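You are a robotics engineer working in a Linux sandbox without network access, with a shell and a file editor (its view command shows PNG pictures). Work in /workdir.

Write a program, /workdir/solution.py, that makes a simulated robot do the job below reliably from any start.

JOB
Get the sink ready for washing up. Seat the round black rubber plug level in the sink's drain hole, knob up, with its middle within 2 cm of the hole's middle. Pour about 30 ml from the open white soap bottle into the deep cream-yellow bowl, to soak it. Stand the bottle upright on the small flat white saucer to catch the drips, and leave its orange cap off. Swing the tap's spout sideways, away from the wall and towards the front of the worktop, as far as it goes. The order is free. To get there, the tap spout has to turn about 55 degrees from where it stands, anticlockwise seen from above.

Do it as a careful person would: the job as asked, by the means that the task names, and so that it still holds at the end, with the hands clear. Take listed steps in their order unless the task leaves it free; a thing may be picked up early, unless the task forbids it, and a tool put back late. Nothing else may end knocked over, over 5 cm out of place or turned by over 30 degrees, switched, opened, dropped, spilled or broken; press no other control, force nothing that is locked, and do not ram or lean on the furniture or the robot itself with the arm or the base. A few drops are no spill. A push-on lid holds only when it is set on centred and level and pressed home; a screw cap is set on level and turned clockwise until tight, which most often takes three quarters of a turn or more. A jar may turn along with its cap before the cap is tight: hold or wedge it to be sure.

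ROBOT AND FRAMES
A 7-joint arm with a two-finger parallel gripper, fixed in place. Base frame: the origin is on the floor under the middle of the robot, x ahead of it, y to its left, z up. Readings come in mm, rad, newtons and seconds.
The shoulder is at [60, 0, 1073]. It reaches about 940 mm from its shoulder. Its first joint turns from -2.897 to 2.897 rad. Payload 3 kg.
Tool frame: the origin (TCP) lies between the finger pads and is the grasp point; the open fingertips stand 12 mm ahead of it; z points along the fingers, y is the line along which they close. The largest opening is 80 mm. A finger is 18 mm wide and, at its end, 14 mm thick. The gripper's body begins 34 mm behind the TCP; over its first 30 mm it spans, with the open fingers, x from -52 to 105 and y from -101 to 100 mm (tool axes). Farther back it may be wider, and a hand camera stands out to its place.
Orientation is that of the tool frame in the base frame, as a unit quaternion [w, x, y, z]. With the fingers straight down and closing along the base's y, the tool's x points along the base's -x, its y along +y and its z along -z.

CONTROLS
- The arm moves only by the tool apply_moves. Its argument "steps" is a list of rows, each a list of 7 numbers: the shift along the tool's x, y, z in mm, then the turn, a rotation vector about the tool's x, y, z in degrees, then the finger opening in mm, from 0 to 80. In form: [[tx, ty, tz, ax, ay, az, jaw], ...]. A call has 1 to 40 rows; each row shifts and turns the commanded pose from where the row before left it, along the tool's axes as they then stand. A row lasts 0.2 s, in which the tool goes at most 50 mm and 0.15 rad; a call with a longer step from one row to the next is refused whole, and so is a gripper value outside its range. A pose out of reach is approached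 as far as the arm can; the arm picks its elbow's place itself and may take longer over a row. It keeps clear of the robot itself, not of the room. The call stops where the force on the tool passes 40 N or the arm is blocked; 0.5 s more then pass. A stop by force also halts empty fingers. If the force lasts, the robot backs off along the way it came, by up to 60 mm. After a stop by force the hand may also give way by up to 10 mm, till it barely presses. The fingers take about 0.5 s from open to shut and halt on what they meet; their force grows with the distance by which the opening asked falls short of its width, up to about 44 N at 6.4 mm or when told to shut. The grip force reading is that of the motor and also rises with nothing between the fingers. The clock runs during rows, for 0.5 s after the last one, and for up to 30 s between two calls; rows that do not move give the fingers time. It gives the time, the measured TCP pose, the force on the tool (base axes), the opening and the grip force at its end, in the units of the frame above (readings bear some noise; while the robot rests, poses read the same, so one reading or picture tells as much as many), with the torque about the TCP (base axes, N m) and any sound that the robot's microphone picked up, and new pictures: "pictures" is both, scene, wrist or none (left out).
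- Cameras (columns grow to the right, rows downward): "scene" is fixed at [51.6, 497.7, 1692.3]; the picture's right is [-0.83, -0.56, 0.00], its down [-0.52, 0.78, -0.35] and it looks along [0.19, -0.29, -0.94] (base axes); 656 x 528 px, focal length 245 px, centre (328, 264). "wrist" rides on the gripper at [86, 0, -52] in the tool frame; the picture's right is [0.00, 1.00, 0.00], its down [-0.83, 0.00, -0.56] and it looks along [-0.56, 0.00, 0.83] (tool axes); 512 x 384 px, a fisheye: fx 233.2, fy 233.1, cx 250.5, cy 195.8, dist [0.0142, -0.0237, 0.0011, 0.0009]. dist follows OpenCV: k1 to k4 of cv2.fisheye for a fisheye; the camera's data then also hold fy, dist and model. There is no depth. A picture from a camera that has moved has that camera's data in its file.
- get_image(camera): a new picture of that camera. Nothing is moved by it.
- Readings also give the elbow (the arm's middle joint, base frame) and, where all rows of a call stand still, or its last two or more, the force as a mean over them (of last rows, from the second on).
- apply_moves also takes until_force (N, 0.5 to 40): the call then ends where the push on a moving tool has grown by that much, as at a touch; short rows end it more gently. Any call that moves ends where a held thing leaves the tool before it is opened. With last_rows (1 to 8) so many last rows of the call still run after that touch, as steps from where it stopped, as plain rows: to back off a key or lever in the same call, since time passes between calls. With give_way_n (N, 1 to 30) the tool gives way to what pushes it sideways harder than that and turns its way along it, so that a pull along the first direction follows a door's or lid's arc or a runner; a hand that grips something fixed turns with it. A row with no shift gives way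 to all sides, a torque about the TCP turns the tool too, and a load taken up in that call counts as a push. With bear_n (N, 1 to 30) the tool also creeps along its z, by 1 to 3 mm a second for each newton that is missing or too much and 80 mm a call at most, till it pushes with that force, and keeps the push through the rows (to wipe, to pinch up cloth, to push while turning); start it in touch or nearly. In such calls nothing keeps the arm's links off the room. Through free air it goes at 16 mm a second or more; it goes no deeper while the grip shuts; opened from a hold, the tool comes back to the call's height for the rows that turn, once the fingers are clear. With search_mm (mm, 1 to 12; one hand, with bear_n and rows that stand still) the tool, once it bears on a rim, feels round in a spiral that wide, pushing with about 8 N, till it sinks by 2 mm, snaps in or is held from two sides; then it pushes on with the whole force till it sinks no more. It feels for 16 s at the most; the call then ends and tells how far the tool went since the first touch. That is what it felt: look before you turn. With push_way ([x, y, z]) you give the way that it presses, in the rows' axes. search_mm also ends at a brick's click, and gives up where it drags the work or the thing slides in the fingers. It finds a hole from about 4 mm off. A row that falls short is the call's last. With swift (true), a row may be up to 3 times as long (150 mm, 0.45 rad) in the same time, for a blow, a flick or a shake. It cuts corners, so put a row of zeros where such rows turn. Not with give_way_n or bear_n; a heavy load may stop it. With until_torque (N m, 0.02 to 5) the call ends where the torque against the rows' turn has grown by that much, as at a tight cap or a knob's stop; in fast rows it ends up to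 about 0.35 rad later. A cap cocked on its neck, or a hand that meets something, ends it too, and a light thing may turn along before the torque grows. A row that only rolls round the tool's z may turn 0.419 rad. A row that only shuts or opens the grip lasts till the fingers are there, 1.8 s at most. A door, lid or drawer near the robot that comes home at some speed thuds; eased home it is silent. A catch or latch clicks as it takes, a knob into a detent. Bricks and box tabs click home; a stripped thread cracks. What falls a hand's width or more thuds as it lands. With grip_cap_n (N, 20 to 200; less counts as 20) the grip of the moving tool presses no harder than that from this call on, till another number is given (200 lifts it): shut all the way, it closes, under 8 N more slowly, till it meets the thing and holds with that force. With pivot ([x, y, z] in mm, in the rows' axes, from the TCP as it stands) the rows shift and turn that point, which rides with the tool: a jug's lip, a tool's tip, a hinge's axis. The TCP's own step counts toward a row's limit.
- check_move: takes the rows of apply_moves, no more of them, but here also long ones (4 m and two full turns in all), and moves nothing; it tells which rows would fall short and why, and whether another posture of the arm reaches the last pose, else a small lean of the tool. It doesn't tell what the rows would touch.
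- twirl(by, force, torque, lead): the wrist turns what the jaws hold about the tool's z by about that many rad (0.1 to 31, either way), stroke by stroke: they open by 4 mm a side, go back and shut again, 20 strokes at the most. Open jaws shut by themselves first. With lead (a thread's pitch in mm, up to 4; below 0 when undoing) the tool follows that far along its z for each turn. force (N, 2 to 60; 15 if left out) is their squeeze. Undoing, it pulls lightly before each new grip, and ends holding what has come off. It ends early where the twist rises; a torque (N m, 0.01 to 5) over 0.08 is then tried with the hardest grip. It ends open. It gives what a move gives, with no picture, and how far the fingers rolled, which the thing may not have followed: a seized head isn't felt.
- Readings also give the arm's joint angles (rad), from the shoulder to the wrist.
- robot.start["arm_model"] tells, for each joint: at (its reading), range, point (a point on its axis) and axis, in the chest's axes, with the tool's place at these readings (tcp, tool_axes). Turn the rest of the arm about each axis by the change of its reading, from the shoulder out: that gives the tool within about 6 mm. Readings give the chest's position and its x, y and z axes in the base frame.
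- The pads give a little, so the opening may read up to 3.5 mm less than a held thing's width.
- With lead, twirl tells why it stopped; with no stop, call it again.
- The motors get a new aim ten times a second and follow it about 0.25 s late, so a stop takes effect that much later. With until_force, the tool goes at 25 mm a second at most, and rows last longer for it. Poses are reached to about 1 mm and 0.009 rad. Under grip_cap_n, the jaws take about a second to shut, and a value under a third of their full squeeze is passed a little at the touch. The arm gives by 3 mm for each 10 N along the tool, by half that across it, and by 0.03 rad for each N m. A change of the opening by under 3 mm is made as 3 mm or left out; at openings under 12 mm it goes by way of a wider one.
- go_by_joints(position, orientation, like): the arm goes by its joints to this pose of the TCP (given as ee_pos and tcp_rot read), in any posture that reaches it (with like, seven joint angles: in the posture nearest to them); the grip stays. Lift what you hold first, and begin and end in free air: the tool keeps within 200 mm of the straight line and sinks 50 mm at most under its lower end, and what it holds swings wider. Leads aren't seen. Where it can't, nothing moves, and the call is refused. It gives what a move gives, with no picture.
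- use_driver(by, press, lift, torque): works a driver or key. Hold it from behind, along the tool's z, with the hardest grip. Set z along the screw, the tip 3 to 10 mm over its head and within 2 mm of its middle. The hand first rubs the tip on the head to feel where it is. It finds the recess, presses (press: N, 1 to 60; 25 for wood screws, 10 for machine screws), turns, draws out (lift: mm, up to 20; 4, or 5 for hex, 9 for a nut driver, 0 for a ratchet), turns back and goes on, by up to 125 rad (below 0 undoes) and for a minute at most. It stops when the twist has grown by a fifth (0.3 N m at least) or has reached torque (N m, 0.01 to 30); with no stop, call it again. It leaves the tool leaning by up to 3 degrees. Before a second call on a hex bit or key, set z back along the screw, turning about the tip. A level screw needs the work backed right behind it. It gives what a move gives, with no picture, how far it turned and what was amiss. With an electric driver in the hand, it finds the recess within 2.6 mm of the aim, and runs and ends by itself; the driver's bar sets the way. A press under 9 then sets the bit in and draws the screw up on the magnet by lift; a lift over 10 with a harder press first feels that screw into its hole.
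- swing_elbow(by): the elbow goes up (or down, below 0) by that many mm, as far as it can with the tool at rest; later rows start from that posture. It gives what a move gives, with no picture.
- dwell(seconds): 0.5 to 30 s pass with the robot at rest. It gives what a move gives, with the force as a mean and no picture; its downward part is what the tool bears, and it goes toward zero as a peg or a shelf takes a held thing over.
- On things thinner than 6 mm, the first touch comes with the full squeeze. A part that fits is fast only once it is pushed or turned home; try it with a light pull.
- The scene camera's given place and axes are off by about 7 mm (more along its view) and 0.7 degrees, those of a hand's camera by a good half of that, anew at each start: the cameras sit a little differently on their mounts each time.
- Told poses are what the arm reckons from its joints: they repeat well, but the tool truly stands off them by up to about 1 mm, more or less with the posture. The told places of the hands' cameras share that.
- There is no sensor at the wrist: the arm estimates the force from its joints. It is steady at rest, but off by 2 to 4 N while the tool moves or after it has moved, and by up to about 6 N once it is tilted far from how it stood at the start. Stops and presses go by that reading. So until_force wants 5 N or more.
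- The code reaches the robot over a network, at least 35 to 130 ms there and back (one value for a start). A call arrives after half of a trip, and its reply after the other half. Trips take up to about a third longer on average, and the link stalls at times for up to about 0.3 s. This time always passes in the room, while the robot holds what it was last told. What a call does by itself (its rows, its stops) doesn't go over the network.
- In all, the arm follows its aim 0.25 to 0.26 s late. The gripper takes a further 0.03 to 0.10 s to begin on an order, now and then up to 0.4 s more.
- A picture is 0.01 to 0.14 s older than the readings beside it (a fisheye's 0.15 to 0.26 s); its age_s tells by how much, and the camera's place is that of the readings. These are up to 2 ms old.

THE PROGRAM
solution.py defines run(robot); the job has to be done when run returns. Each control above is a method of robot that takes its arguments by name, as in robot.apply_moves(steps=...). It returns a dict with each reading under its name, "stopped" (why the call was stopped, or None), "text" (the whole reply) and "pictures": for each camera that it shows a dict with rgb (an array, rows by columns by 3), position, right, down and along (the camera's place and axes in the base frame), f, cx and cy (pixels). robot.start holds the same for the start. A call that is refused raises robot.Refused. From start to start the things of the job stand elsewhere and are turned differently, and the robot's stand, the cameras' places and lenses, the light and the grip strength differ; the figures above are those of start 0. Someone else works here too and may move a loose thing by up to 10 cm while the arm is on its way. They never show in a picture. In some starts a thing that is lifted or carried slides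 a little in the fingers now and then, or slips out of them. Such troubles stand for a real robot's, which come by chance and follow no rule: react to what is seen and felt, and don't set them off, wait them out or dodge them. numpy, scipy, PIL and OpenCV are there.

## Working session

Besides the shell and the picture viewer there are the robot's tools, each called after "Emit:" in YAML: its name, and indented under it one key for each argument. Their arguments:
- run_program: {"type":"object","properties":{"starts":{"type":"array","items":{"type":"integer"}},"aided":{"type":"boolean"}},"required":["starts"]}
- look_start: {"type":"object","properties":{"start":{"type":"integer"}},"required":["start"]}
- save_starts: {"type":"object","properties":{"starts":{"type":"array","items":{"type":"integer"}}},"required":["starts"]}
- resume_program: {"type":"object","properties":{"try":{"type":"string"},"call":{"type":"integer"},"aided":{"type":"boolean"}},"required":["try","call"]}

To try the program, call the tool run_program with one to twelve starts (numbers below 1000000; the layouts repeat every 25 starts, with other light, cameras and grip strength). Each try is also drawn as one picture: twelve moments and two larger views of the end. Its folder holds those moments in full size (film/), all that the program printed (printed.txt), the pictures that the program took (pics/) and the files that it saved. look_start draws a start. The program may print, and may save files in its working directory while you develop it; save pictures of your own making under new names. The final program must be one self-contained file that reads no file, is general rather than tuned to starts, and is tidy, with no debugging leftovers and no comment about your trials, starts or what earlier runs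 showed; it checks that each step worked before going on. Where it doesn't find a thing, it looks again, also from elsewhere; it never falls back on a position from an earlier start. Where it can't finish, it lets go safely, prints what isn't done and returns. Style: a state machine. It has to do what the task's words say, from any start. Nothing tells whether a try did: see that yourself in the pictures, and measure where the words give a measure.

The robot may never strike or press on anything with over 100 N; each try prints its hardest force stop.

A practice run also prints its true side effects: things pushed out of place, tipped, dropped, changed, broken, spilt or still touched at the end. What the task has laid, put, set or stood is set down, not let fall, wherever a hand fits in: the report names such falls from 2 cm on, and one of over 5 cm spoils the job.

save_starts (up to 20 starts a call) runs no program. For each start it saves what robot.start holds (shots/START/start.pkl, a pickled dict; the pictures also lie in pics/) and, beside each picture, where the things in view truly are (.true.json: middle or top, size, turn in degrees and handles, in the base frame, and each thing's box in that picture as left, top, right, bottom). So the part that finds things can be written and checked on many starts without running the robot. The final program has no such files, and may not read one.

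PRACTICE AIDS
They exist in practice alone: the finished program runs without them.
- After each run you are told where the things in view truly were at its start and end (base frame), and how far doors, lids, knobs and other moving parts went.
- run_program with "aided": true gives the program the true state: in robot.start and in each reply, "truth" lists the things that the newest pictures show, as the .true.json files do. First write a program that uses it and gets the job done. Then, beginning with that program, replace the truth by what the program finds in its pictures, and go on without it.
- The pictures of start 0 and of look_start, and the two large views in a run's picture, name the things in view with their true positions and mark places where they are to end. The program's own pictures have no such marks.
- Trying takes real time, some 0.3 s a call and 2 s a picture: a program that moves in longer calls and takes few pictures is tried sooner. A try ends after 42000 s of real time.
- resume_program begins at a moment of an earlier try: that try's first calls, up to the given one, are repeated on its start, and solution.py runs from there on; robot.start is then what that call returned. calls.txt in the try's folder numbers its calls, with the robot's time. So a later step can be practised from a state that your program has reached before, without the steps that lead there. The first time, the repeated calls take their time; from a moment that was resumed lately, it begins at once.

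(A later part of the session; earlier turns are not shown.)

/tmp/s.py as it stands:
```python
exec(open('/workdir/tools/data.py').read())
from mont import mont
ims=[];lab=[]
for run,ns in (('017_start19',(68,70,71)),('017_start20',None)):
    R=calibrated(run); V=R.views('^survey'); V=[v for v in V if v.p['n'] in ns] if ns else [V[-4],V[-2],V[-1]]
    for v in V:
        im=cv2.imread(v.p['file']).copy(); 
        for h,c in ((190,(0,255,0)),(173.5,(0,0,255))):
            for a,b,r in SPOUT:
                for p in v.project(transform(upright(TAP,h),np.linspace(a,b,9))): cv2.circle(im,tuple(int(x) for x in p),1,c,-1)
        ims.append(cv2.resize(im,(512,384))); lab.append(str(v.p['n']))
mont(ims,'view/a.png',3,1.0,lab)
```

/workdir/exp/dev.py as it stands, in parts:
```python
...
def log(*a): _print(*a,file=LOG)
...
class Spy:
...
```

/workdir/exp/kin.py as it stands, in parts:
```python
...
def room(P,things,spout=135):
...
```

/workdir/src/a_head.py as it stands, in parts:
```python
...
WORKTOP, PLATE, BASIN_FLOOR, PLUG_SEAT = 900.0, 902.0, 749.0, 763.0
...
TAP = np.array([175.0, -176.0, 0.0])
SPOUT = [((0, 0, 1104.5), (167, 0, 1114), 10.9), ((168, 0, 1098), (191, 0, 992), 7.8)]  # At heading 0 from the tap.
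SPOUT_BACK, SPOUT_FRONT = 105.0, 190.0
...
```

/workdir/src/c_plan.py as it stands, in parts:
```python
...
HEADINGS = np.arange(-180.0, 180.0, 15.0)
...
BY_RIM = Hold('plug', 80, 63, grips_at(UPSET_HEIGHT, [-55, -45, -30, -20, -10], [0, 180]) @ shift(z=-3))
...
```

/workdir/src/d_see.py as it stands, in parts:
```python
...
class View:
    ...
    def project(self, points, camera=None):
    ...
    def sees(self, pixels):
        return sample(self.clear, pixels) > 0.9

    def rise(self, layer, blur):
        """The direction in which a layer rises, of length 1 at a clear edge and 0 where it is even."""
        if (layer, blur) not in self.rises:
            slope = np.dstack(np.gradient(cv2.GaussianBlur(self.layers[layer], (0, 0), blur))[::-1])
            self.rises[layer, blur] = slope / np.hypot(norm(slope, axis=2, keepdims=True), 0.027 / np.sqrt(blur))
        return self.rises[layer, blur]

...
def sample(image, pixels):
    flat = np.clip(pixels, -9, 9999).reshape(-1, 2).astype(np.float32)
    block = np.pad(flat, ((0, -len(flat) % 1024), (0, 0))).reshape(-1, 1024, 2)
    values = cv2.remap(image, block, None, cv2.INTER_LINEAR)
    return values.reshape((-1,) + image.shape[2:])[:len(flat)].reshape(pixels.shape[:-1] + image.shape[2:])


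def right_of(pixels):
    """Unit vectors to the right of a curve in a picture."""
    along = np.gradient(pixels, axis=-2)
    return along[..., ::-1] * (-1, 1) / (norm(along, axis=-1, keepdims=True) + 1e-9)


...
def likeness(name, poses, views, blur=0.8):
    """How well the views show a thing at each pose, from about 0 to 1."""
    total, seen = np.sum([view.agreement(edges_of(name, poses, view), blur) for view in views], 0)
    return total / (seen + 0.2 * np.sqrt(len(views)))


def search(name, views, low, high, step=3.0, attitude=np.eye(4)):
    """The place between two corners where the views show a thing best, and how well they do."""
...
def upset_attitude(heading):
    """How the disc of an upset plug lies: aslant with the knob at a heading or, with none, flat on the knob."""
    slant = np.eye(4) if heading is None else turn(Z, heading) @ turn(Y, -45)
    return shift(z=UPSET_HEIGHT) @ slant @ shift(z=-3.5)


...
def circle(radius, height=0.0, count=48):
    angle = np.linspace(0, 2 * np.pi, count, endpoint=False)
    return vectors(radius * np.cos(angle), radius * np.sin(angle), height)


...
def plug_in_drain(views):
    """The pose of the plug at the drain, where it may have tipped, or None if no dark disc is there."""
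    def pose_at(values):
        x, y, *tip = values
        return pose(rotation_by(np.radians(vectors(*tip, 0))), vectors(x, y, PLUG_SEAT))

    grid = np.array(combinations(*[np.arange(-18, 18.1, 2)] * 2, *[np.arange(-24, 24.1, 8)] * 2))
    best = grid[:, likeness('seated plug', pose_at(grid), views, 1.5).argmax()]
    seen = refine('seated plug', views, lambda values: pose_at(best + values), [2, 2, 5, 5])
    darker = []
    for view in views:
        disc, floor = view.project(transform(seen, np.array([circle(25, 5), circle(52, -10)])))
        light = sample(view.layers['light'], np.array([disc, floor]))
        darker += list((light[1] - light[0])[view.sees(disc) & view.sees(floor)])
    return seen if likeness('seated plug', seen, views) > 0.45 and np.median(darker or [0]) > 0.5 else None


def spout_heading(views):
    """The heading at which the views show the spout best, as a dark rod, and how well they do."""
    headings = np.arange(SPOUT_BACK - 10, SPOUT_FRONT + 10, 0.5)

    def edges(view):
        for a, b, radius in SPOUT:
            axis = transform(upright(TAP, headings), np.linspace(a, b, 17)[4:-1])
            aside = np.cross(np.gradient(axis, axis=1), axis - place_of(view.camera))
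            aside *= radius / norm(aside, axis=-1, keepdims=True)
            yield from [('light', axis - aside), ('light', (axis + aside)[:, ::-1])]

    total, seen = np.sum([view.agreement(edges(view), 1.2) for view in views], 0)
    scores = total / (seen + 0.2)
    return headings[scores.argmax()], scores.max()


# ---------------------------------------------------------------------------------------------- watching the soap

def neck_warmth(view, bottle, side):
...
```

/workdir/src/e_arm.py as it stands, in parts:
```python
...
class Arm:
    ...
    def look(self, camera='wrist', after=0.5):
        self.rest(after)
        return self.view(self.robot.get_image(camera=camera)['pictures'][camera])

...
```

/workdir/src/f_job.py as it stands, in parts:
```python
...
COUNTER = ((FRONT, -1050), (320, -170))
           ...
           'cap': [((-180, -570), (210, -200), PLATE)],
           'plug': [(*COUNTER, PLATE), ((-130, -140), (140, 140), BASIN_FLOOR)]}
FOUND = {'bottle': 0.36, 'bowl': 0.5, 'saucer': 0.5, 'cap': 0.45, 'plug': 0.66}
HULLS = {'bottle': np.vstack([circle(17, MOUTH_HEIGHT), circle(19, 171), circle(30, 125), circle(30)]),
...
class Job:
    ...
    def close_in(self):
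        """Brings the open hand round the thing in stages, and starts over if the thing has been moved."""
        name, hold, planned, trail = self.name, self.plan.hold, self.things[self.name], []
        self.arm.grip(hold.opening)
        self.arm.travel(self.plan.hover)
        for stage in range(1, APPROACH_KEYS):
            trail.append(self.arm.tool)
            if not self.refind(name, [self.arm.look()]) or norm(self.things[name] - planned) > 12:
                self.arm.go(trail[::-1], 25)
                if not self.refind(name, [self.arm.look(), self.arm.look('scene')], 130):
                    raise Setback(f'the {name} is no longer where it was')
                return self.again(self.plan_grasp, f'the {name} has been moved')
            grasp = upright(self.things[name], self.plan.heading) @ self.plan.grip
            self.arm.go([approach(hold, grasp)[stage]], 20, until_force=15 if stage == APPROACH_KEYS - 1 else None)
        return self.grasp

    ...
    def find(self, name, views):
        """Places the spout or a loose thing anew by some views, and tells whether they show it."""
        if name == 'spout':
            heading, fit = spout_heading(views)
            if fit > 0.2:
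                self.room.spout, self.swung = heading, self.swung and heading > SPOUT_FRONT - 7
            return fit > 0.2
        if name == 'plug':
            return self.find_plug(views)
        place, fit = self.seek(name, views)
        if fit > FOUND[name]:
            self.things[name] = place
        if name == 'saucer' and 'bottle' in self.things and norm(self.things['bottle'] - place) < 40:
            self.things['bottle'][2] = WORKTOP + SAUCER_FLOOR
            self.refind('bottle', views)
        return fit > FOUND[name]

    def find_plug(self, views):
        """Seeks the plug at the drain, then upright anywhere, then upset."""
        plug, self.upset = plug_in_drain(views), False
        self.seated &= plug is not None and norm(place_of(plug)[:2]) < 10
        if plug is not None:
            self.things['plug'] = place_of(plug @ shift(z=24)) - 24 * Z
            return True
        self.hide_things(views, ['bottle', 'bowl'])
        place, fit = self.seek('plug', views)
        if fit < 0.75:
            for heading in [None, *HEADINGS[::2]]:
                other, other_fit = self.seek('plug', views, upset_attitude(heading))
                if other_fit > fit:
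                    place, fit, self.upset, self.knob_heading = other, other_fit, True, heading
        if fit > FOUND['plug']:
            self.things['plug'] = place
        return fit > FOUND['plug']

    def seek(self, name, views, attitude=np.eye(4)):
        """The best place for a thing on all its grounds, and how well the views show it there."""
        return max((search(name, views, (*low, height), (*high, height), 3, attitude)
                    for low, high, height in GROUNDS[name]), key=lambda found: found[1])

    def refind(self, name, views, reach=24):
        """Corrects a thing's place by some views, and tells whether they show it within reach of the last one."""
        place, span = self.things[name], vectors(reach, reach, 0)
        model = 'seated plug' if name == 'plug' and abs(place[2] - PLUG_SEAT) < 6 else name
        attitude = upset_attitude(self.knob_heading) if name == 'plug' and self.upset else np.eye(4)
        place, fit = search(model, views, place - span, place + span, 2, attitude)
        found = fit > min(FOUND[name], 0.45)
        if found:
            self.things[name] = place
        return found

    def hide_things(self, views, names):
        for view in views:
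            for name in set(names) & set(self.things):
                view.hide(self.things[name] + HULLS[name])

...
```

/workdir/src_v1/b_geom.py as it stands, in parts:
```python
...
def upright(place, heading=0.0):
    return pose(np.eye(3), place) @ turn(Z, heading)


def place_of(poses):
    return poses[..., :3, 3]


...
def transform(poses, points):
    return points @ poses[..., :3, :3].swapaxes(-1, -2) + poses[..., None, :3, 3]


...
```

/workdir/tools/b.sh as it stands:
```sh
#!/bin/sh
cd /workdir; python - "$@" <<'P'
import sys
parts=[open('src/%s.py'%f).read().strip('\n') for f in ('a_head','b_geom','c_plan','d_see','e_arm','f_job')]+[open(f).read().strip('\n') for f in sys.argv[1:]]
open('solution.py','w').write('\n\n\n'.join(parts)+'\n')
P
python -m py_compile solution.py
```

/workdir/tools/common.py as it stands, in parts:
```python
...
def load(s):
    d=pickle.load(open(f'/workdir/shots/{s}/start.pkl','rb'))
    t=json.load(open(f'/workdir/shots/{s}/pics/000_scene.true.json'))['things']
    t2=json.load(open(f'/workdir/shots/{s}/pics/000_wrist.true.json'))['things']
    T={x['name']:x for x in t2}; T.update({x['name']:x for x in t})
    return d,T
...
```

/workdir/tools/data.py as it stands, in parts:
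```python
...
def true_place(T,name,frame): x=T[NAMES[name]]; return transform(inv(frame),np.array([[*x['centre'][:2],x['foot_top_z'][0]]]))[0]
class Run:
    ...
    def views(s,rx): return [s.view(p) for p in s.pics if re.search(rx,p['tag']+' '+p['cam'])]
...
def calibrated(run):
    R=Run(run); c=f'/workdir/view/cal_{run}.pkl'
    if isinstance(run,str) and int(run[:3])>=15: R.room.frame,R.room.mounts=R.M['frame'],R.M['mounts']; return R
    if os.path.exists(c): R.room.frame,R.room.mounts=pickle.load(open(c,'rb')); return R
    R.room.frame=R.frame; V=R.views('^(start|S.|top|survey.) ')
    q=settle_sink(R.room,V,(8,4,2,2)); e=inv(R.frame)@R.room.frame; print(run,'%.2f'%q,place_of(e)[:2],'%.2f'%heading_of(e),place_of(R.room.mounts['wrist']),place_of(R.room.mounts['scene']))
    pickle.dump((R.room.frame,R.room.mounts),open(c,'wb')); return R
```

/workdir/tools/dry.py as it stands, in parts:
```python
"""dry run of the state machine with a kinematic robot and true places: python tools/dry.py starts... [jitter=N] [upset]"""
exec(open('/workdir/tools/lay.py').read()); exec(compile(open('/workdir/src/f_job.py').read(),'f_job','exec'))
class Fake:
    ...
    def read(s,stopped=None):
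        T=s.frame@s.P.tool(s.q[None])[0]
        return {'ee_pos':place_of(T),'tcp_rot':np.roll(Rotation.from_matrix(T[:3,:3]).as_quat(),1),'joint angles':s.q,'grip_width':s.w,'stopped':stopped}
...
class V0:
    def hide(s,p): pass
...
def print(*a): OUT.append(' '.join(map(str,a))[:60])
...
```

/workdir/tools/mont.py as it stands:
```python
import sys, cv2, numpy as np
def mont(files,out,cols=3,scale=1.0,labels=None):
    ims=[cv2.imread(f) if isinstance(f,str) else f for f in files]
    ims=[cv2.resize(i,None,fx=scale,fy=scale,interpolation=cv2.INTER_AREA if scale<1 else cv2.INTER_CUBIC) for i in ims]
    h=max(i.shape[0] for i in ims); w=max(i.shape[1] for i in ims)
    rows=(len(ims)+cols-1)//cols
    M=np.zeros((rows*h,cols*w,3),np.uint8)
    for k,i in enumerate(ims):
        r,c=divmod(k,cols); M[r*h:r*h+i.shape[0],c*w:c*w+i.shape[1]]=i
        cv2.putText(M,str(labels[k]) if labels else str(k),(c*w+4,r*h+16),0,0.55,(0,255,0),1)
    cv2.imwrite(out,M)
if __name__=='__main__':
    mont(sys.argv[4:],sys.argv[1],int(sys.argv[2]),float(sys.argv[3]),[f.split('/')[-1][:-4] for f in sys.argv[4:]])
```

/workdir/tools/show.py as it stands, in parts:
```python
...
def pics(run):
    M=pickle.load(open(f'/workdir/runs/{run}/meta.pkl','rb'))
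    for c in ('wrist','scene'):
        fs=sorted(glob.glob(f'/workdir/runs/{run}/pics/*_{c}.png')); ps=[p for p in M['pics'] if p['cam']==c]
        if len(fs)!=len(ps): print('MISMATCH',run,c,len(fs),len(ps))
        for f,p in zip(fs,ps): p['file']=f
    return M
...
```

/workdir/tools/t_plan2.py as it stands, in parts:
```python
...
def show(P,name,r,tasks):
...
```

View /workdir/view/a.png

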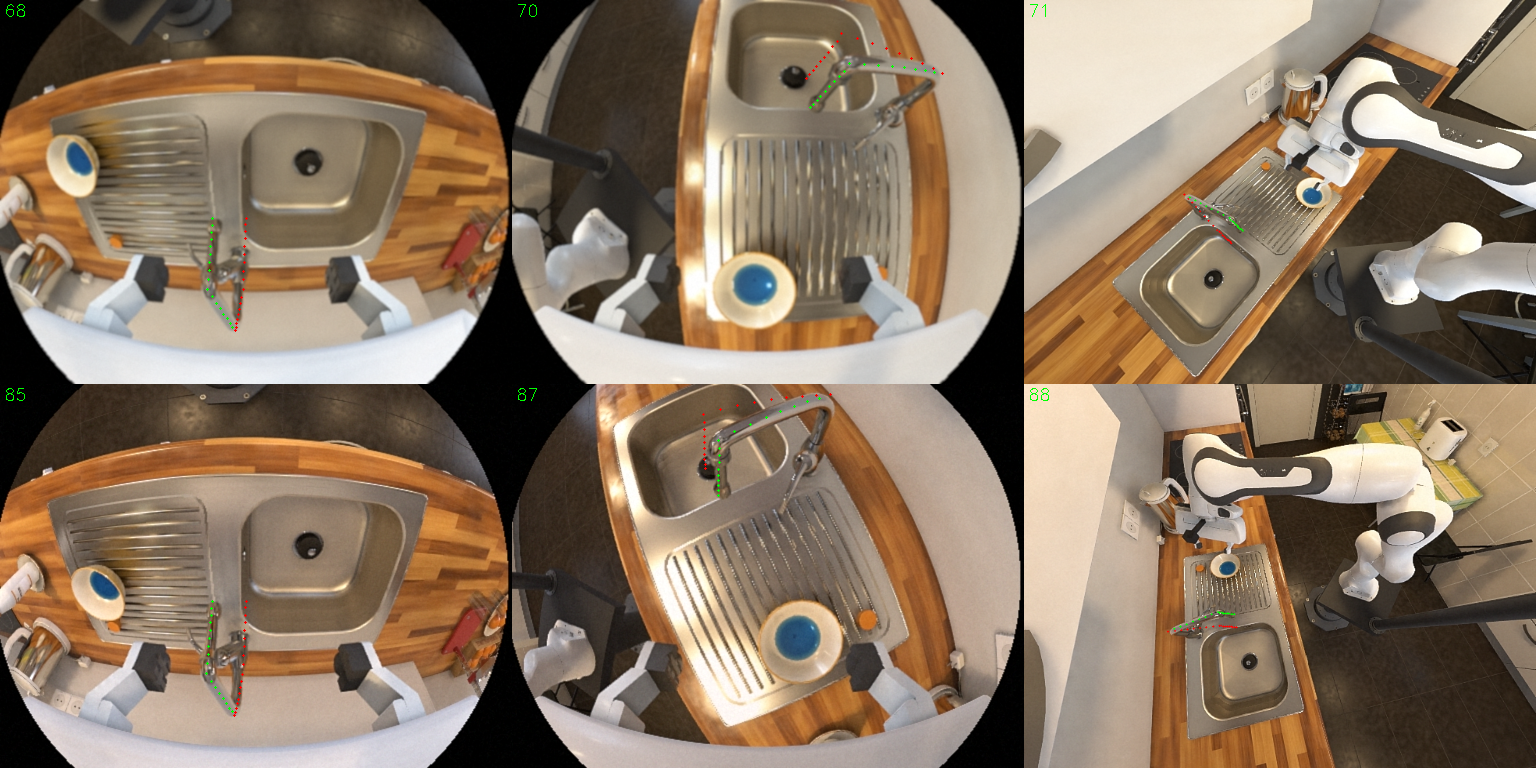

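```bash
cd /workdir && export OMP_NUM_THREADS=1 OPENBLAS_NUM_THREADS=1 && cat > tools/t_spout.py <<'E'
exec(open('/workdir/tools/data.py').read())
H=np.arange(SPOUT_BACK-10,SPOUT_FRONT+10,0.5)
def scores(views,mode,blur,hide,lo=4):
    total=seen=0
    for view in views:
        keep=view.clear
        if hide: view.hide(TAP+np.vstack([circle(12,940),circle(12,1080)]))
        for a,b,radius in SPOUT:
            axis=transform(upright(TAP,H),np.linspace(a,b,17)[lo:-1]); aside=np.cross(np.gradient(axis,axis=1),axis-place_of(view.camera)); aside*=radius/norm(aside,axis=-1,keepdims=True)
            px=view.project(np.array([axis-aside,axis+aside])); s=view.sees(px).all(0)
            r=(sample(view.rise('light',blur),px)*right_of(px)).sum(-1); r[1]*=-1
            v={'mean':r.mean(0),'min':r.min(0),'abs':np.abs(r).min(0)}[mode]
            total=total+(v*s).mean(-1); seen=seen+s.mean(-1)
        view.clear=keep
    return total/(seen+.4)
variants=[('mean',1.2,0),('mean',1.2,1),('min',1.2,1),('min',0.8,1),('abs',0.8,1),('abs',1.2,1)]
res=[]
for run in sorted(glob.glob('runs/01[67]_start*')):
    R=calibrated(run[5:]); V=R.views('^survey'); groups=[]
    for v in V:
        if not groups or groups[-1][-1].name=='scene': groups.append([])
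        groups[-1].append(v)
    for g in (groups[0],groups[-1]):
        T=g[-1].p['T']['tap spout']; true=115+[T[k] for k in T if k in('joint','value','at','turned_to','q')][0] if 0 else None
        c=transform(inv(R.room.frame),np.array([T['centre']]))[0]-TAP; true=135 if np.degrees(np.arctan2(c[1],c[0]))%360<160 else 190
        row=[]
        for m in variants:
            s=scores(g,*m); near=np.abs(H-true)<3; far=np.abs(H-true)>8; row.append((s[near].max(),s[far].max(),H[near][s[near].argmax()]-true))
        res.append((true,run,np.array(row)))
for t in (135,190):
    A=np.array([r[2] for r in res if r[0]==t]); print(t,len(A))
    for k,m in enumerate(variants): print('  ',m,'true min %.2f med %.2f; false max %.2f med %.2f; margin min'%(A[:,k,0].min(),np.median(A[:,k,0]),A[:,k,1].max(),np.median(A[:,k,1])),(np.sort(A[:,k,0]-A[:,k,1])[:4]*100).round(),'err',A[:,k,2].min(),A[:,k,2].max())
E
python tools/t_spout.py
```

```text
135 25
   ('mean', 1.2, 0) true min 0.33 med 0.46; false max 0.36 med 0.22; margin min [ 6. 14. 14. 14.] err -2.5 1.5
   ('mean', 1.2, 1) true min 0.44 med 0.57; false max 0.36 med 0.19; margin min [23. 27. 27. 29.] err -1.5 1.5
   ('min', 1.2, 1) true min 0.25 med 0.42; false max 0.16 med -0.01; margin min [22. 27. 30. 30.] err -2.5 1.5
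   ('min', 0.8, 1) true min 0.22 med 0.38; false max 0.09 med -0.05; margin min [21. 30. 31. 31.] err -2.0 1.5
   ('abs', 0.8, 1) true min 0.51 med 0.58; false max 0.38 med 0.32; margin min [19. 20. 22. 22.] err -2.0 0.5
   ('abs', 1.2, 1) true min 0.51 med 0.59; false max 0.41 med 0.35; margin min [13. 18. 18. 21.] err -2.0 0.5
190 23
   ('mean', 1.2, 0) true min 0.15 med 0.32; false max 0.25 med 0.19; margin min [-7. -3.  2.  3.] err -1.5 0.0
   ('mean', 1.2, 1) true min 0.20 med 0.33; false max 0.25 med 0.17; margin min [-5.  5.  6.  9.] err -2.0 0.0
   ('min', 1.2, 1) true min -0.06 med 0.11; false max 0.11 med -0.04; margin min [-11.   6.   8.   9.] err -2.0 0.0
   ('min', 0.8, 1) true min -0.10 med 0.07; false max 0.09 med -0.04; margin min [-16.   1.   3.   4.] err -1.5 0.0
   ('abs', 0.8, 1) true min 0.47 med 0.50; false max 0.35 med 0.30; margin min [15. 17. 18. 18.] err -1.5 0.0
   ('abs', 1.2, 1) true min 0.48 med 0.52; false max 0.36 med 0.32; margin min [14. 15. 15. 15.] err -1.5 0.0
```

```bash
cd /workdir && export OMP_NUM_THREADS=1 OPENBLAS_NUM_THREADS=1 && python - <<'E'
p='src/d_see.py'; s=open(p).read()
a=s.index('def spout_heading(views):'); b=s.index('# ---------------------------------------------------------------------------------------------- watching the soap')
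s=s[:a]+'''def spout_heading(views):
    """The heading at which the views show both edges of the spout best, and how well they do."""
    headings, total, seen = np.arange(SPOUT_BACK - 10, SPOUT_FRONT + 10, 0.5), 0, 0
    for view in views:
        view.hide(TAP + np.vstack([circle(12, 940), circle(12, 1080)]))
        for a, b, radius in SPOUT:
            axis = transform(upright(TAP, headings), np.linspace(a, b, 17)[4:-1])
            aside = np.cross(np.gradient(axis, axis=1), axis - place_of(view.camera))
            aside *= radius / norm(aside, axis=-1, keepdims=True)
            pixels = view.project(np.array([axis - aside, axis + aside]))
            edges = np.abs((sample(view.rise('light', 0.8), pixels) * right_of(pixels)).sum(-1))
            in_view = view.sees(pixels).all(0)
            total, seen = total + (edges.min(0) * in_view).mean(-1), seen + in_view.mean(-1)
    scores = total / (seen + 0.4)
    return headings[scores.argmax()], scores.max()


'''+s[b:]
open(p,'w').write(s)
p='src/f_job.py'; s=open(p).read()
s=s.replace('''            if fit > 0.2:
                self.room.spout, self.swung = heading, self.swung and heading > SPOUT_FRONT - 7
            return fit > 0.2
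''','''            if fit > FOUND[name]:
                self.room.spout, self.swung = heading, self.swung and heading > SPOUT_FRONT - 5
            return fit > FOUND[name]
''')
s=s.replace("'plug': 0.66}","'plug': 0.66, 'spout': 0.42}")
open(p,'w').write(s)
E
for s in 20 24 4 5; do echo "== $s"; awk '/STATE plan_grasp plug/{n=1} n' runs/017_start$s/log.txt | grep -E "STATE|PLAN|search plug|PRINT|TOUCH|plug_in|drain|STOP" | cut -c1-130 | head -34; done 2>&1 | grep -v "STATE choose" | head -120
```

```text
== 20
STATE plan_grasp plug {'bottle': [-30, -744, 908], 'bowl': [8, -470, 902], 'saucer': [-25, -747, 900], 'cap': [142, -501, 902], 'p
PLAN BY_KNOB -45.0 6.9 [ 0.2  0.  -1. ] roll 1.0
STATE close_in plug
   search plug 1 [ -34.2 -226.   902. ] 0.79 true [ -36.4 -226.3  902. ]
   search plug 1 [ -34.3 -225.9  902. ] 0.78 true [ -36.4 -226.3  902. ]
   search plug 1 [ -34.  -225.9  902. ] 0.80 true [ -36.4 -226.3  902. ]
   search plug 1 [ -33.9 -226.   902. ] 0.67 true [ -36.4 -226.3  902. ]
STATE grasp plug
PRINT grasp: the fingers have shut to 0 mm, which is not on the plug
STATE recover plug
STATE survey None
   plug_in_drain None true [-129. -237.  902.] 0
   search plug 4 [-127.7 -236.   902. ] 0.83 true [-129. -237.  902.]
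   search plug 4 [ -4.3  -8.3 749. ] 0.51 true [-129. -237.  902.]
STATE plan_grasp plug {'bottle': [-29, -739, 908], 'bowl': [9, -470, 902], 'saucer': [-25, -744, 900], 'cap': [142, -502, 902], 'p
PLAN BY_KNOB -60.0 6.9 [ 0.2  0.  -1. ] roll 1.0
STATE close_in plug
   search plug 1 [-126.7 -236.9  902. ] 0.81 true [-129. -237.  902.]
   search plug 1 [-126.4 -236.9  902. ] 0.81 true [-129. -237.  902.]
   search plug 1 [-126.3 -237.1  902. ] 0.81 true [-129. -237.  902.]
   search plug 1 [-126.4 -237.   902. ] 0.67 true [-129. -237.  902.]
STATE grasp plug
STATE seat_plug plug
   search drain 3 [  2.1   0.2 749. ] 0.63 true None
293 seat_plug apply15 t 356.1 p [ -0.7  -0.5 786.6] z [ 12 -12 -98] F [ 0.1 -0.6  0.6] w 19.1 35.5   STOP stopped in row 9: the fo
TOUCH plug 762.4 true [ -1.8   0.7 763. ]
   plug_in_drain [  0.4   1.5 763. ] tilt 2.7 true [ -1.8   0.7 763. ] 0
STATE swing_spout spout
310 swing_spout apply17 t 388.8 p [  28.6 -205.2 1104.7] z [ 48  13 -87] F [-0.6  4.  -1.6] w 29.5 2.4   STOP stopped in row 12: t
STATE survey spout
   plug_in_drain [  1.    1.8 763. ] tilt 10.2 true [ -1.8   0.7 763. ] 0
== 24
STATE plan_grasp plug {'bottle': [-159, -873, 908], 'bowl': [15, -485, 902], 'saucer': [-156, -879, 900], 'cap': [142, -501, 902],
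PLAN BY_KNOB -52.5 8.8 [ 0.2  0.  -1. ] roll 1.0
STATE close_in plug
   search plug 1 [ -81.2 -342.7  902. ] 0.71 true [ -84.1 -342.9  902. ]
   search plug 1 [ -81.1 -342.6  902. ] 0.68 true [ -84.1 -342.9  902. ]
   search plug 1 [ -81.1 -342.8  902. ] 0.69 true [ -84.1 -342.9  902. ]
   search plug 1 [ -97.1 -322.8  902. ] 0.21 true [ -76.4 -257.4  902. ]
   search plug 2 [ -73.3 -257.3  902. ] 0.81 true [ -76.4 -257.4  902. ]
PRINT Once more: the plug has been moved.
STATE plan_grasp plug {'bottle': [-159, -873, 908], 'bowl': [15, -485, 902], 'saucer': [-156, -879, 900], 'cap': [142, -501, 902],
PLAN BY_KNOB -30.0 7.4 [ 0.2  0.  -1. ] roll 1.0
STATE close_in plug
   search plug 1 [ -74.  -255.5  902. ] 0.78 true [ -76.4 -257.4  902. ]
   search plug 1 [ -74.  -255.7  902. ] 0.75 true [ -76.4 -257.4  902. ]
   search plug 1 [ -73.7 -255.7  902. ] 0.70 true [ -76.4 -257.4  902. ]
   search plug 1 [ -74.  -255.2  902. ] 0.57 true [ -76.4 -257.4  902. ]
STATE grasp plug
STATE seat_plug plug
   search drain 3 [  1.9   0.2 749. ] 0.61 true None
233 seat_plug apply15 t 284.5 p [ -1.5  -0.7 786.4] z [ 12 -12 -98] F [-0.8  0.1  1.6] w 19.8 37.5   STOP stopped in row 10: the f
TOUCH plug 761.9 true [ -3.    0.1 763. ]
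   plug_in_drain [ -0.2   1.4 763. ] tilt 1.5 true [ -3.    0.1 763. ] 0
STATE swing_spout spout
250 swing_spout apply17 t 320.5 p [  26.6 -205.5 1104.6] z [ 49  11 -87] F [ 0.5  4.7 -0.6] w 30.0 2.1   STOP stopped in row 11: t
STATE survey spout
   plug_in_drain [ -0.5   1.5 763. ] tilt 6.9 true [ -3.    0.1 763. ] 0
PRINT All done.
== 4
STATE plan_grasp plug {'bottle': [4, -808, 908], 'bowl': [-81, -505, 902], 'saucer': [8, -802, 900], 'cap': [141, -501, 902], 'plu
PLAN BY_KNOB 22.5 11.0 [ 0.2  0.  -1. ] roll 1.0
STATE close_in plug
   search plug 1 [  19.9 -337.5  902. ] 0.78 true [  19.9 -337.2  902. ]
   search plug 1 [  20.1 -337.3  902. ] 0.78 true [  19.9 -337.2  902. ]
   search plug 1 [  20.5 -337.2  902. ] 0.75 true [  19.9 -337.2  902. ]
   search plug 1 [  21.  -338.9  902. ] 0.23 true [  13.6 -425.6  902. ]
   search plug 2 [  13.9 -424.6  902. ] 0.75 true [  13.6 -425.6  902. ]
PRINT Once more: the plug has been moved.
STATE plan_grasp plug {'bottle': [4, -808, 908], 'bowl': [-81, -505, 902], 'saucer': [8, -802, 900], 'cap': [141, -501, 902], 'plu
PLAN BY_KNOB -105.0 14.4 [ 0.2  0.  -1. ] roll 1.0
STATE close_in plug
   search plug 1 [  14.2 -426.9  902. ] 0.72 true [  13.6 -425.6  902. ]
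   search plug 1 [  14.1 -426.8  902. ] 0.71 true [  13.6 -425.6  902. ]
   search plug 1 [  14.3 -426.7  902. ] 0.69 true [  13.6 -425.6  902. ]
   search plug 1 [  14.3 -426.8  902. ] 0.63 true [  13.6 -425.6  902. ]
STATE grasp plug
STATE seat_plug plug
   search drain 3 [  0.7   0.6 749. ] 0.60 true None
282 seat_plug apply15 t 340.6 p [ -0.1   1.6 787.1] z [ 13 -12 -98] F [-0.   0.1  2.3] w 19.8 33.9   STOP stopped in row 9: the fo
TOUCH plug 762.7 true [ -0.2   2.2 763. ]
   plug_in_drain [ -0.6   2.1 763. ] tilt 1.2 true [ -0.2   2.2 763. ] 0
STATE swing_spout spout
298 swing_spout apply17 t 372.2 p [  28.5 -203.4 1105.3] z [ 49  11 -87] F [2.5 4.1 1.2] w 29.8 2.4   STOP stopped in row 11: the 
STATE survey spout
   plug_in_drain [  0.6   3.  763. ] tilt 6.4 true [ -0.2   2.2 763. ] 0
PRINT All done.
== 5
STATE plan_grasp plug {'bottle': [-82, -825, 908], 'bowl': [-46, -493, 902], 'saucer': [-82, -829, 900], 'cap': [142, -501, 902], 
PLAN BY_KNOB 22.5 7.2 [ 0.2  0.  -1. ] roll 1.0
STATE close_in plug
   search plug 1 [ -40.4 -265.1  902. ] 0.76 true [ -39.6 -265.9  902. ]
   search plug 1 [ -40.7 -265.1  902. ] 0.77 true [ -39.6 -265.9  902. ]
   search plug 1 [ -40.5 -265.2  902. ] 0.65 true [ -39.6 -265.9  902. ]
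   search plug 1 [ -26.  -282.8  902. ] 0.17 true [ -92.7 -242.6  902. ]
   search plug 2 [ -93.1 -242.3  902. ] 0.75 true [ -92.7 -242.6  902. ]
PRINT Once more: the plug has been moved.
STATE plan_grasp plug {'bottle': [-82, -825, 908], 'bowl': [-46, -493, 902], 'saucer': [-82, -829, 900], 'cap': [142, -501, 902], 
PLAN BY_KNOB -7.5 6.9 [ 0.2  0.  -1. ] roll 1.0
STATE close_in plug
   search plug 1 [ -93.2 -242.2  902. ] 0.81 true [ -92.7 -242.6  902. ]
   search plug 1 [ -93.3 -242.   902. ] 0.81 true [ -92.7 -242.6  902. ]
   search plug 1 [ -93.1 -241.9  902. ] 0.74 true [ -92.7 -242.6  902. ]
   search plug 1 [ -93.3 -241.9  902. ] 0.67 true [ -92.7 -242.6  902. ]
STATE grasp plug
STATE seat_plug plug
   search drain 3 [  0.9   0.6 749. ] 0.65 true None
239 seat_plug apply15 t 305.9 p [ -0.4   0.7 786.8] z [ 12 -12 -99] F [-1.3 -0.7  2.4] w 19.3 29.7   STOP stopped in row 10: the f
TOUCH plug 760.3 true [ -0.9   0.7 761. ]
   plug_in_drain [  0.1   0.9 763. ] tilt 1.0 true [ -0.2   0.  763. ] 1
STATE swing_spout spout
256 swing_spout apply17 t 342.8 p [  27.3 -205.6 1104.2] z [ 49  12 -87] F [ 3.9  4.9 -1. ] w 30.1 2.5   STOP stopped in row 12: t
STATE survey spout
   plug_in_drain [ -1.4  -1.3 763. ] tilt 3.7 true [ -0.2   0.  763. ] 1
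PRINT All done.
```

```bash
cd /workdir && export OMP_NUM_THREADS=1 OPENBLAS_NUM_THREADS=1 && sed -n 190,200p runs/016_start1/calls.txt | cut -c1-150; python - <<'E'
import pickle
M=pickle.load(open('/workdir/runs/016_start1/meta.pkl','rb'))
am=M['start']['arm_model']
open('/workdir/exp/x_resume.py','w').write('''AM=%r
_spy_init=Spy.__init__
def spy_init(s,robot):
    start=dict(robot.start); log('keys',list(start),list(start.get('pictures') or {}))
    start.setdefault('arm_model',AM)
    start['pictures']={c:robot.get_image(camera=c)['pictures'][c] for c in ('scene','wrist')}
    class R:
        Refused=robot.Refused
        def __getattr__(self,n): return start if n=='start' else getattr(robot,n)
    _spy_init(s,R())
Spy.__init__=spy_init
def before(job): job.poured=True
''' % (am,))
E
tools/b.sh exp/dev.py exp/x_resume.py
```

```text
190 220.1 s get_image
191 221.3 s apply_moves
192 222.4 s dwell
193 222.5 s get_image
194 224.1 s apply_moves
195 225.7 s dwell
196 227.0 s apply_moves
197 235.6 s apply_moves
198 236.8 s apply_moves
199 238.8 s go_by_joints
200 240.7 s go_by_joints
```

Emit:
resume_program:
  try: "016_start1"
  call: 197
  aided: true

```text
start 1: the program ran to its end; ended at 659 s after 224 calls; force stops 0; side effects: sink plug tipped; picture: runs/018_start1/film.png
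truly, at the start (base frame, mm): sink plug middle [335.0, 324.0, 915.0], turned -60.0 degrees; kitchen sink bowl top [223.0, 608.0, 749.0], turned -135.0 degrees; dish soap bottle middle [550.0, 484.0, 996.0], turned 104.0 degrees; yellow cereal bowl middle [478.0, 192.0, 932.0], turned -106.0 degrees; saucer middle [629.0, -33.0, 912.0], turned -154.0 degrees; tap spout middle [395.0, 608.0, 1085.0], turned to 20.0 degrees (shut -10.0, open 75.0); kitchen tap lever middle [465.0, 537.0, 1000.0], turned to -0.0 degrees (shut 0.0, open 28.0)
truly, at the end (base frame, mm): sink plug middle [294.0, 277.0, 919.0], turned -162.0 degrees; kitchen sink bowl top [223.0, 608.0, 749.0], turned -135.0 degrees; dish soap bottle middle [627.0, -25.0, 1002.0], turned 75.0 degrees; yellow cereal bowl middle [478.0, 192.0, 932.0], turned -106.0 degrees; saucer middle [629.0, -33.0, 912.0], turned -154.0 degrees; tap spout middle [427.0, 545.0, 1085.0], turned to 75.0 degrees (shut -10.0, open 75.0); kitchen tap lever middle [465.0, 537.0, 1000.0], turned to -0.0 degrees (shut 0.0, open 28.0); lid middle [679.0, 354.0, 910.0], turned -135.0 degrees
truly, parts that move: tap spout turns from -10 (shut) to 75 (open) degrees: 20 at the start, 20 to 75 on the way, 75 at the end; kitchen tap lever turns from 0 (shut) to 28 (open) degrees: -0 at the start, -0 to -0 on the way, -0 at the end; kettle lid turns from 0 (shut) to 80 (open) degrees: -0 at the start, -0 to -0 on the way, -0 at the end; kettle switch turns from 0 (shut) to 14 (open) degrees: 0 at the start, 0 to 0 on the way, 0 at the end
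Once more: the plug has been moved.
Once more: the plug has been moved.
Once more: the plug has been moved.
Once more: the plug has been moved.
Once more: the plug has been moved.
Once more: the plug has been moved.
close_in: the plug has been moved
Not done: seating the plug
```

```bash
cd /workdir; grep -E "STATE|PLAN|search plug|PRINT|TOUCH|plug_in|STOP|keys" runs/018_start1/log.txt | cut -c1-150 | awk '/search plug 4/{c++; if($7>0.6||c<2)print; next} {print}' | head -50
```

```text
keys ['stopped', 'text', 'time', 'ee_pos', 'tcp_rot', 'force', 'wrist_torque', 'grip_width', 'gripper_force', 'joint angles', 'elbow', "joints allow a
STATE find_sink None
STATE survey None
   plug_in_drain None true [-130.9 -357.2  902. ] 180
   search plug 4 [ 260.9 -830.   902. ] 0.56 true [-130.9 -357.2  902. ]
   search plug 4 [  7.1  -4.1 749. ] 0.42 true [-130.9 -357.2  902. ]
   search plug 4 [-131.3 -357.2  902. ] 0.76 true [-130.9 -357.2  902. ]
   search plug 4 [ -5.   -7.1 749. ] 0.37 true [-130.9 -357.2  902. ]
   search plug 4 [ 323.2 -444.   902. ] 0.68 true [-130.9 -357.2  902. ]
   search plug 4 [107.   67.6 749. ] 0.28 true [-130.9 -357.2  902. ]
   search plug 4 [ 317.8 -782.9  902. ] 0.55 true [-130.9 -357.2  902. ]
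   search plug 4 [100.9  93.  749. ] 0.31 true [-130.9 -357.2  902. ]
   search plug 4 [ 308.  -759.7  902. ] 0.62 true [-130.9 -357.2  902. ]
   search plug 4 [ 91.8 104.5 749. ] 0.27 true [-130.9 -357.2  902. ]
   search plug 4 [ 248.5 -813.6  902. ] 0.56 true [-130.9 -357.2  902. ]
   search plug 4 [ -0.    2.2 749. ] 0.30 true [-130.9 -357.2  902. ]
   search plug 4 [ 246.2 -813.7  902. ] 0.56 true [-130.9 -357.2  902. ]
   search plug 4 [-10.4   4.6 749. ] 0.24 true [-130.9 -357.2  902. ]
   search plug 4 [ 246.5 -814.9  902. ] 0.59 true [-130.9 -357.2  902. ]
   search plug 4 [ -9.8  -3.1 749. ] 0.38 true [-130.9 -357.2  902. ]
   search plug 4 [ 249.7 -811.7  902. ] 0.57 true [-130.9 -357.2  902. ]
   search plug 4 [ -7.1  -6.  749. ] 0.30 true [-130.9 -357.2  902. ]
   search plug 4 [ 299.5 -745.5  902. ] 0.50 true [-130.9 -357.2  902. ]
   search plug 4 [ -9.6 -15.  749. ] 0.28 true [-130.9 -357.2  902. ]
   search plug 4 [-134.6 -369.2  902. ] 0.47 true [-130.9 -357.2  902. ]
   search plug 4 [ -8. -14. 749.] 0.26 true [-130.9 -357.2  902. ]
   search plug 4 [ 164.7 -174.2  902. ] 0.41 true [-130.9 -357.2  902. ]
   search plug 4 [ -3.2 -16.9 749. ] 0.27 true [-130.9 -357.2  902. ]
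   search plug 4 [-129.7 -361.3  902. ] 0.41 true [-130.9 -357.2  902. ]
   search plug 4 [  7.4 -15.5 749. ] 0.25 true [-130.9 -357.2  902. ]
   search plug 4 [-222.1 -685.1  902. ] 0.47 true [-130.9 -357.2  902. ]
   search plug 4 [ 138.8 -134.8  749. ] 0.31 true [-130.9 -357.2  902. ]
STATE choose None
STATE plan_grasp plug {'bottle': [-162, -731, 908], 'bowl': [-112, -474, 902], 'saucer': [-167, -738, 900], 'cap': [142, -501, 902], 'plug': [-131, -3
PLAN BY_RIM 75.0 6.2 [-0.7  0.  -0.7] roll 1.0
STATE close_in plug
   search plug 1 [-131.9 -356.8  902. ] 0.75 true [-130.9 -357.2  902. ]
   search plug 1 [-132.2 -356.6  902. ] 0.71 true [-130.9 -357.2  902. ]
   search plug 1 [-132.3 -356.8  902. ] 0.77 true [-130.9 -357.2  902. ]
   search plug 1 [-132.5 -356.9  902. ] 0.73 true [-130.9 -357.2  902. ]
STATE grasp plug
STATE move_clear plug
44 move_clear apply15 t 321.1 p [-128.9 -275.5  936.1] z [-49 -13 -86] F [-0.5  2.2  0.3] w 61.1 40.8   STOP stopped in row 9: the force on the tool c
TOUCH plug 926.8 true [-142.9 -278.7  883. ]
STATE survey plug
   plug_in_drain None true [-182.5 -282.9  880. ] 132
   search plug 4 [-106.  -696.6  902. ] 0.54 true [-182.5 -282.9  880. ]
   search plug 4 [ -4.2  -8.  749. ] 0.41 true [-182.5 -282.9  880. ]
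   search plug 4 [ -184.1 -1048.    902. ] 0.58 true [-182.5 -282.9  880. ]
   search plug 4 [ -5.   -7.3 749. ] 0.35 true [-182.5 -282.9  880. ]
```

```bash
cd /workdir && export OMP_NUM_THREADS=1 && python - <<'E'
import pickle,glob
M=pickle.load(open('runs/018_start1/meta.pkl','rb'))
print([(p['n'],p['tag'],p['cam']) for p in M['pics']][:24]); print(len(M['pics']),len(glob.glob('runs/018_start1/pics/*.png')), sorted(glob.glob('runs/018_start1/pics/*.png'))[:6]); print(M['pics'][8]['T']['sink plug'])
E
```

```text
[(0, 'start', 'scene'), (0, 'start', 'wrist'), (1, 'survey', 'wrist'), (2, 'survey', 'wrist'), (3, 'survey', 'wrist'), (4, 'survey', 'scene'), (5, 'close_in', 'wrist'), (6, 'close_in', 'wrist'), (7, 'close_in', 'wrist'), (8, 'close_in', 'wrist'), (9, 'grasp', 'wrist'), (10, 'move_clear', 'wrist'), (11, 'move_clear', 'wrist'), (12, 'move_clear', 'wrist'), (13, 'move_clear', 'wrist'), (14, 'move_clear', 'wrist'), (15, 'survey', 'wrist'), (16, 'survey', 'wrist'), (17, 'survey', 'wrist'), (18, 'survey', 'scene'), (19, 'close_in', 'wrist'), (20, 'close_in', 'wrist'), (21, 'close_in', 'wrist'), (22, 'close_in', 'wrist')]
63 63 ['runs/018_start1/pics/230_scene.png', 'runs/018_start1/pics/231_wrist.png', 'runs/018_start1/pics/234_wrist.png', 'runs/018_start1/pics/238_wrist.png', 'runs/018_start1/pics/243_wrist.png', 'runs/018_start1/pics/245_scene.png']
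{'name': 'sink plug', 'centre': [383.0, 261.0, 915.0], 'size': [64.0, 64.0, 27.0], 'yaw': 78.0, 'tilt': 180, 'foot_top_z': [902.0, 929.0], 'handles': [[383.0, 261.0, 906.0]]}
```

```bash
cd /workdir && export OMP_NUM_THREADS=1 && grep -E "search plug|PLAN|PRINT|TOUCH" runs/018_start1/log.txt | awk '/TOUCH/{n=1} n' | awk '$3==1 || $3==2 || /PLAN|PRINT/ || ($0 ~ /\] 0\.(6[5-9]|[789])/)' | cut -c1-120 | head -16; cat > /tmp/s.py <<'E'
exec(open('/workdir/tools/data.py').read())
M=show.pics('018_start1'); ims=[];lab=[]
for p in M['pics']:
    if p['n'] in (8,9,13,14,15,19,20,21): ims.append(cv2.resize(cv2.imread(p['file']),(512,384))); lab.append('%d %s'%(p['n'],p['tag'])); print(p['n'],p['T']['sink plug'])
mont(ims,'view/a.png',4,0.8,lab)
E
python /tmp/s.py | cut -c1-200 | sed -n '4,6p'
```

```text
   search plug 4 [ 323.  -429.6  902. ] 0.66 true [-182.5 -282.9  880. ]
   search plug 4 [-190.9 -281.4  902. ] 0.79 true [-182.5 -282.9  880. ]
PLAN BY_RIM -6.0 4.8 [-0.3  0.  -0.9] roll -1.0
   search plug 1 [-187.8 -284.1  902. ] 0.73 true [-182.5 -282.9  880. ]
   search plug 1 [-186.7 -276.   902. ] 0.60 true [-182.5 -282.9  880. ]
   search plug 1 [-204.6 -255.6  902. ] 0.36 true [-182.5 -282.9  880. ]
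   search plug 2 [-188.4 -281.6  902. ] 0.75 true [-182.5 -282.9  880. ]
PRINT Once more: the plug has been moved.
PLAN BY_RIM -6.0 4.6 [-0.3  0.  -0.9] roll -1.0
   search plug 1 [-187.8 -283.9  902. ] 0.67 true [-182.5 -282.9  880. ]
   search plug 1 [-186.1 -274.1  902. ] 0.63 true [-182.5 -282.9  880. ]
   search plug 1 [-167.8 -258.3  902. ] 0.50 true [-182.5 -282.9  880. ]
   search plug 2 [-189.1 -281.   902. ] 0.76 true [-182.5 -282.9  880. ]
PRINT Once more: the plug has been moved.
PLAN BY_RIM 0.0 4.6 [-0.3  0.  -0.9] roll -1.0
   search plug 1 [-187.7 -283.9  902. ] 0.71 true [-182.5 -282.9  880. ]
14 {'name': 'sink plug', 'centre': [294.0, 277.0, 919.0], 'size': [64.0, 64.0, 27.0], 'yaw': -162.0, 'tilt': 132, 'foot_top_z': [880.0, 957.0], 'handles': [[299.0, 282.0, 913.0]]}
15 {'name': 'sink plug', 'centre': [294.0, 277.0, 919.0], 'size': [64.0, 64.0, 27.0], 'yaw': -162.0, 'tilt': 132, 'foot_top_z': [880.0, 957.0], 'handles': [[299.0, 282.0, 913.0]]}
19 {'name': 'sink plug', 'centre': [294.0, 277.0, 919.0], 'size': [64.0, 64.0, 27.0], 'yaw': -162.0, 'tilt': 132, 'foot_top_z': [880.0, 957.0], 'handles': [[299.0, 282.0, 913.0]]}
```

View /workdir/view/a.png

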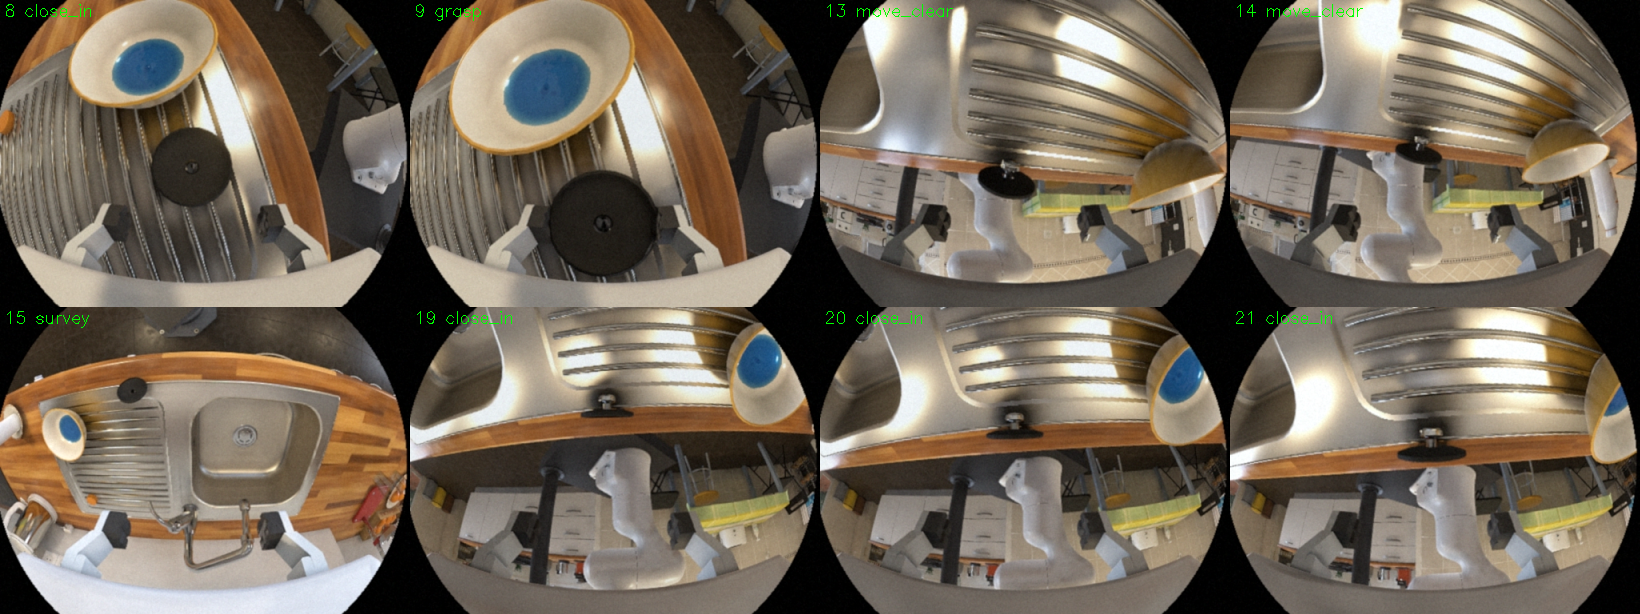

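```bash
cd /workdir && export OMP_NUM_THREADS=1 OPENBLAS_NUM_THREADS=1 && python - <<'E'
p='src/d_see.py'; s=open(p).read()
s=s.replace('''    darker = []
    for view in views:
        disc, floor = view.project(transform(seen, np.array([circle(25, 5), circle(52, -10)])))
        light = sample(view.layers['light'], np.array([disc, floor]))
        darker += list((light[1] - light[0])[view.sees(disc) & view.sees(floor)])
    return seen if likeness('seated plug', seen, views) > 0.45 and np.median(darker or [0]) > 0.5 else None
''','''    return seen if likeness('seated plug', seen, views) > 0.45 and darkness(seen, views) > 0.5 else None


def darkness(plug, views):
    """How much darker the disc of a plug at a pose is than what lies around it."""
    darker = []
    for view in views:
        pixels = view.project(transform(plug, np.array([circle(25, 5), circle(52, -10)])))
        disc, around = sample(view.layers['light'], pixels)
        darker += list((around - disc)[view.sees(pixels).all(0)])
    return np.median(darker or [0])
''')
open(p,'w').write(s)
p='src/f_job.py'; s=open(p).read()
a=s.index("        self.hide_things(views, ['bottle', 'bowl'])"); b=s.index('    def seek(self')
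s=s[:a]+'''        self.hide_things(views, ['bottle', 'bowl'])
        best = FOUND['plug']
        for upset, heading in [(False, None), (True, None), *((True, heading) for heading in HEADINGS[::2])]:
            attitude = upset_attitude(heading) if upset else np.eye(4)
            place, fit = self.seek('plug', views, attitude)
            if fit > best and darkness(upright(place) @ attitude, views) > 0.5:
                best, self.things['plug'], self.upset, self.knob_heading = fit, place, upset, heading
            if best > 0.75 and not self.upset:
                break
        return best > FOUND['plug']

'''+s[b:]
s=s.replace('''        attitude = upset_attitude(self.knob_heading) if name == 'plug' and self.upset else np.eye(4)
        place, fit = search(model, views, place - span, place + span, 2, attitude)
''','''        place, fit = search(model, views, place - span, place + span, 2)
''')
s=s.replace('''            if not self.refind(name, [self.arm.look()]) or norm(self.things[name] - planned) > 12:
''','''            seen = hold is BY_RIM or self.refind(name, [self.arm.look()])  # An upset plug shows only its edge.
            if not seen or norm(self.things[name] - planned) > 12:
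''')
s=s.replace("'plug': [(*COUNTER, PLATE), (","'plug': [(COUNTER[0], (270, -170), PLATE), (")
open(p,'w').write(s)
E
cat > /tmp/s.py <<'E'
exec(open('/workdir/tools/data.py').read())
for run in sorted(glob.glob('runs/01[78]_start*')):
    R=calibrated(run[5:]); V=R.views('^survey')[:4]; T=V[-1].p['T']
    p=true_place(T,'plug',R.room.frame); att=upset_attitude(None) if '018' in run else np.eye(4)
    print(run[-2:],'%.2f %.2f;'%(darkness(upright(p)@att,V),darkness(upright(p+(70,0,0))@att,V)),end=' ')
V=R.views('^survey')[4:8]; print(darkness(upright((-190.9,-281.4,902))@upset_attitude(0),V),darkness(upright((323,-429.6,902))@upset_attitude(0),V))
E
python /tmp/s.py; tools/b.sh exp/dev.py exp/x_resume.py
```

```text
t1 0.80 -0.04; 11 0.89 -0.01; 13 0.87 -0.02; 14 0.89 -0.04; 16 0.87 -0.05; 19 0.86 -0.06; 20 0.88 -0.04; 22 0.90 -0.10; 23 0.74 -0.08; 24 0.68 -0.05; t4 0.68 -0.01; t5 0.85 -0.01; t1 0.86 -0.06; 0.7705295 0.04036379
```

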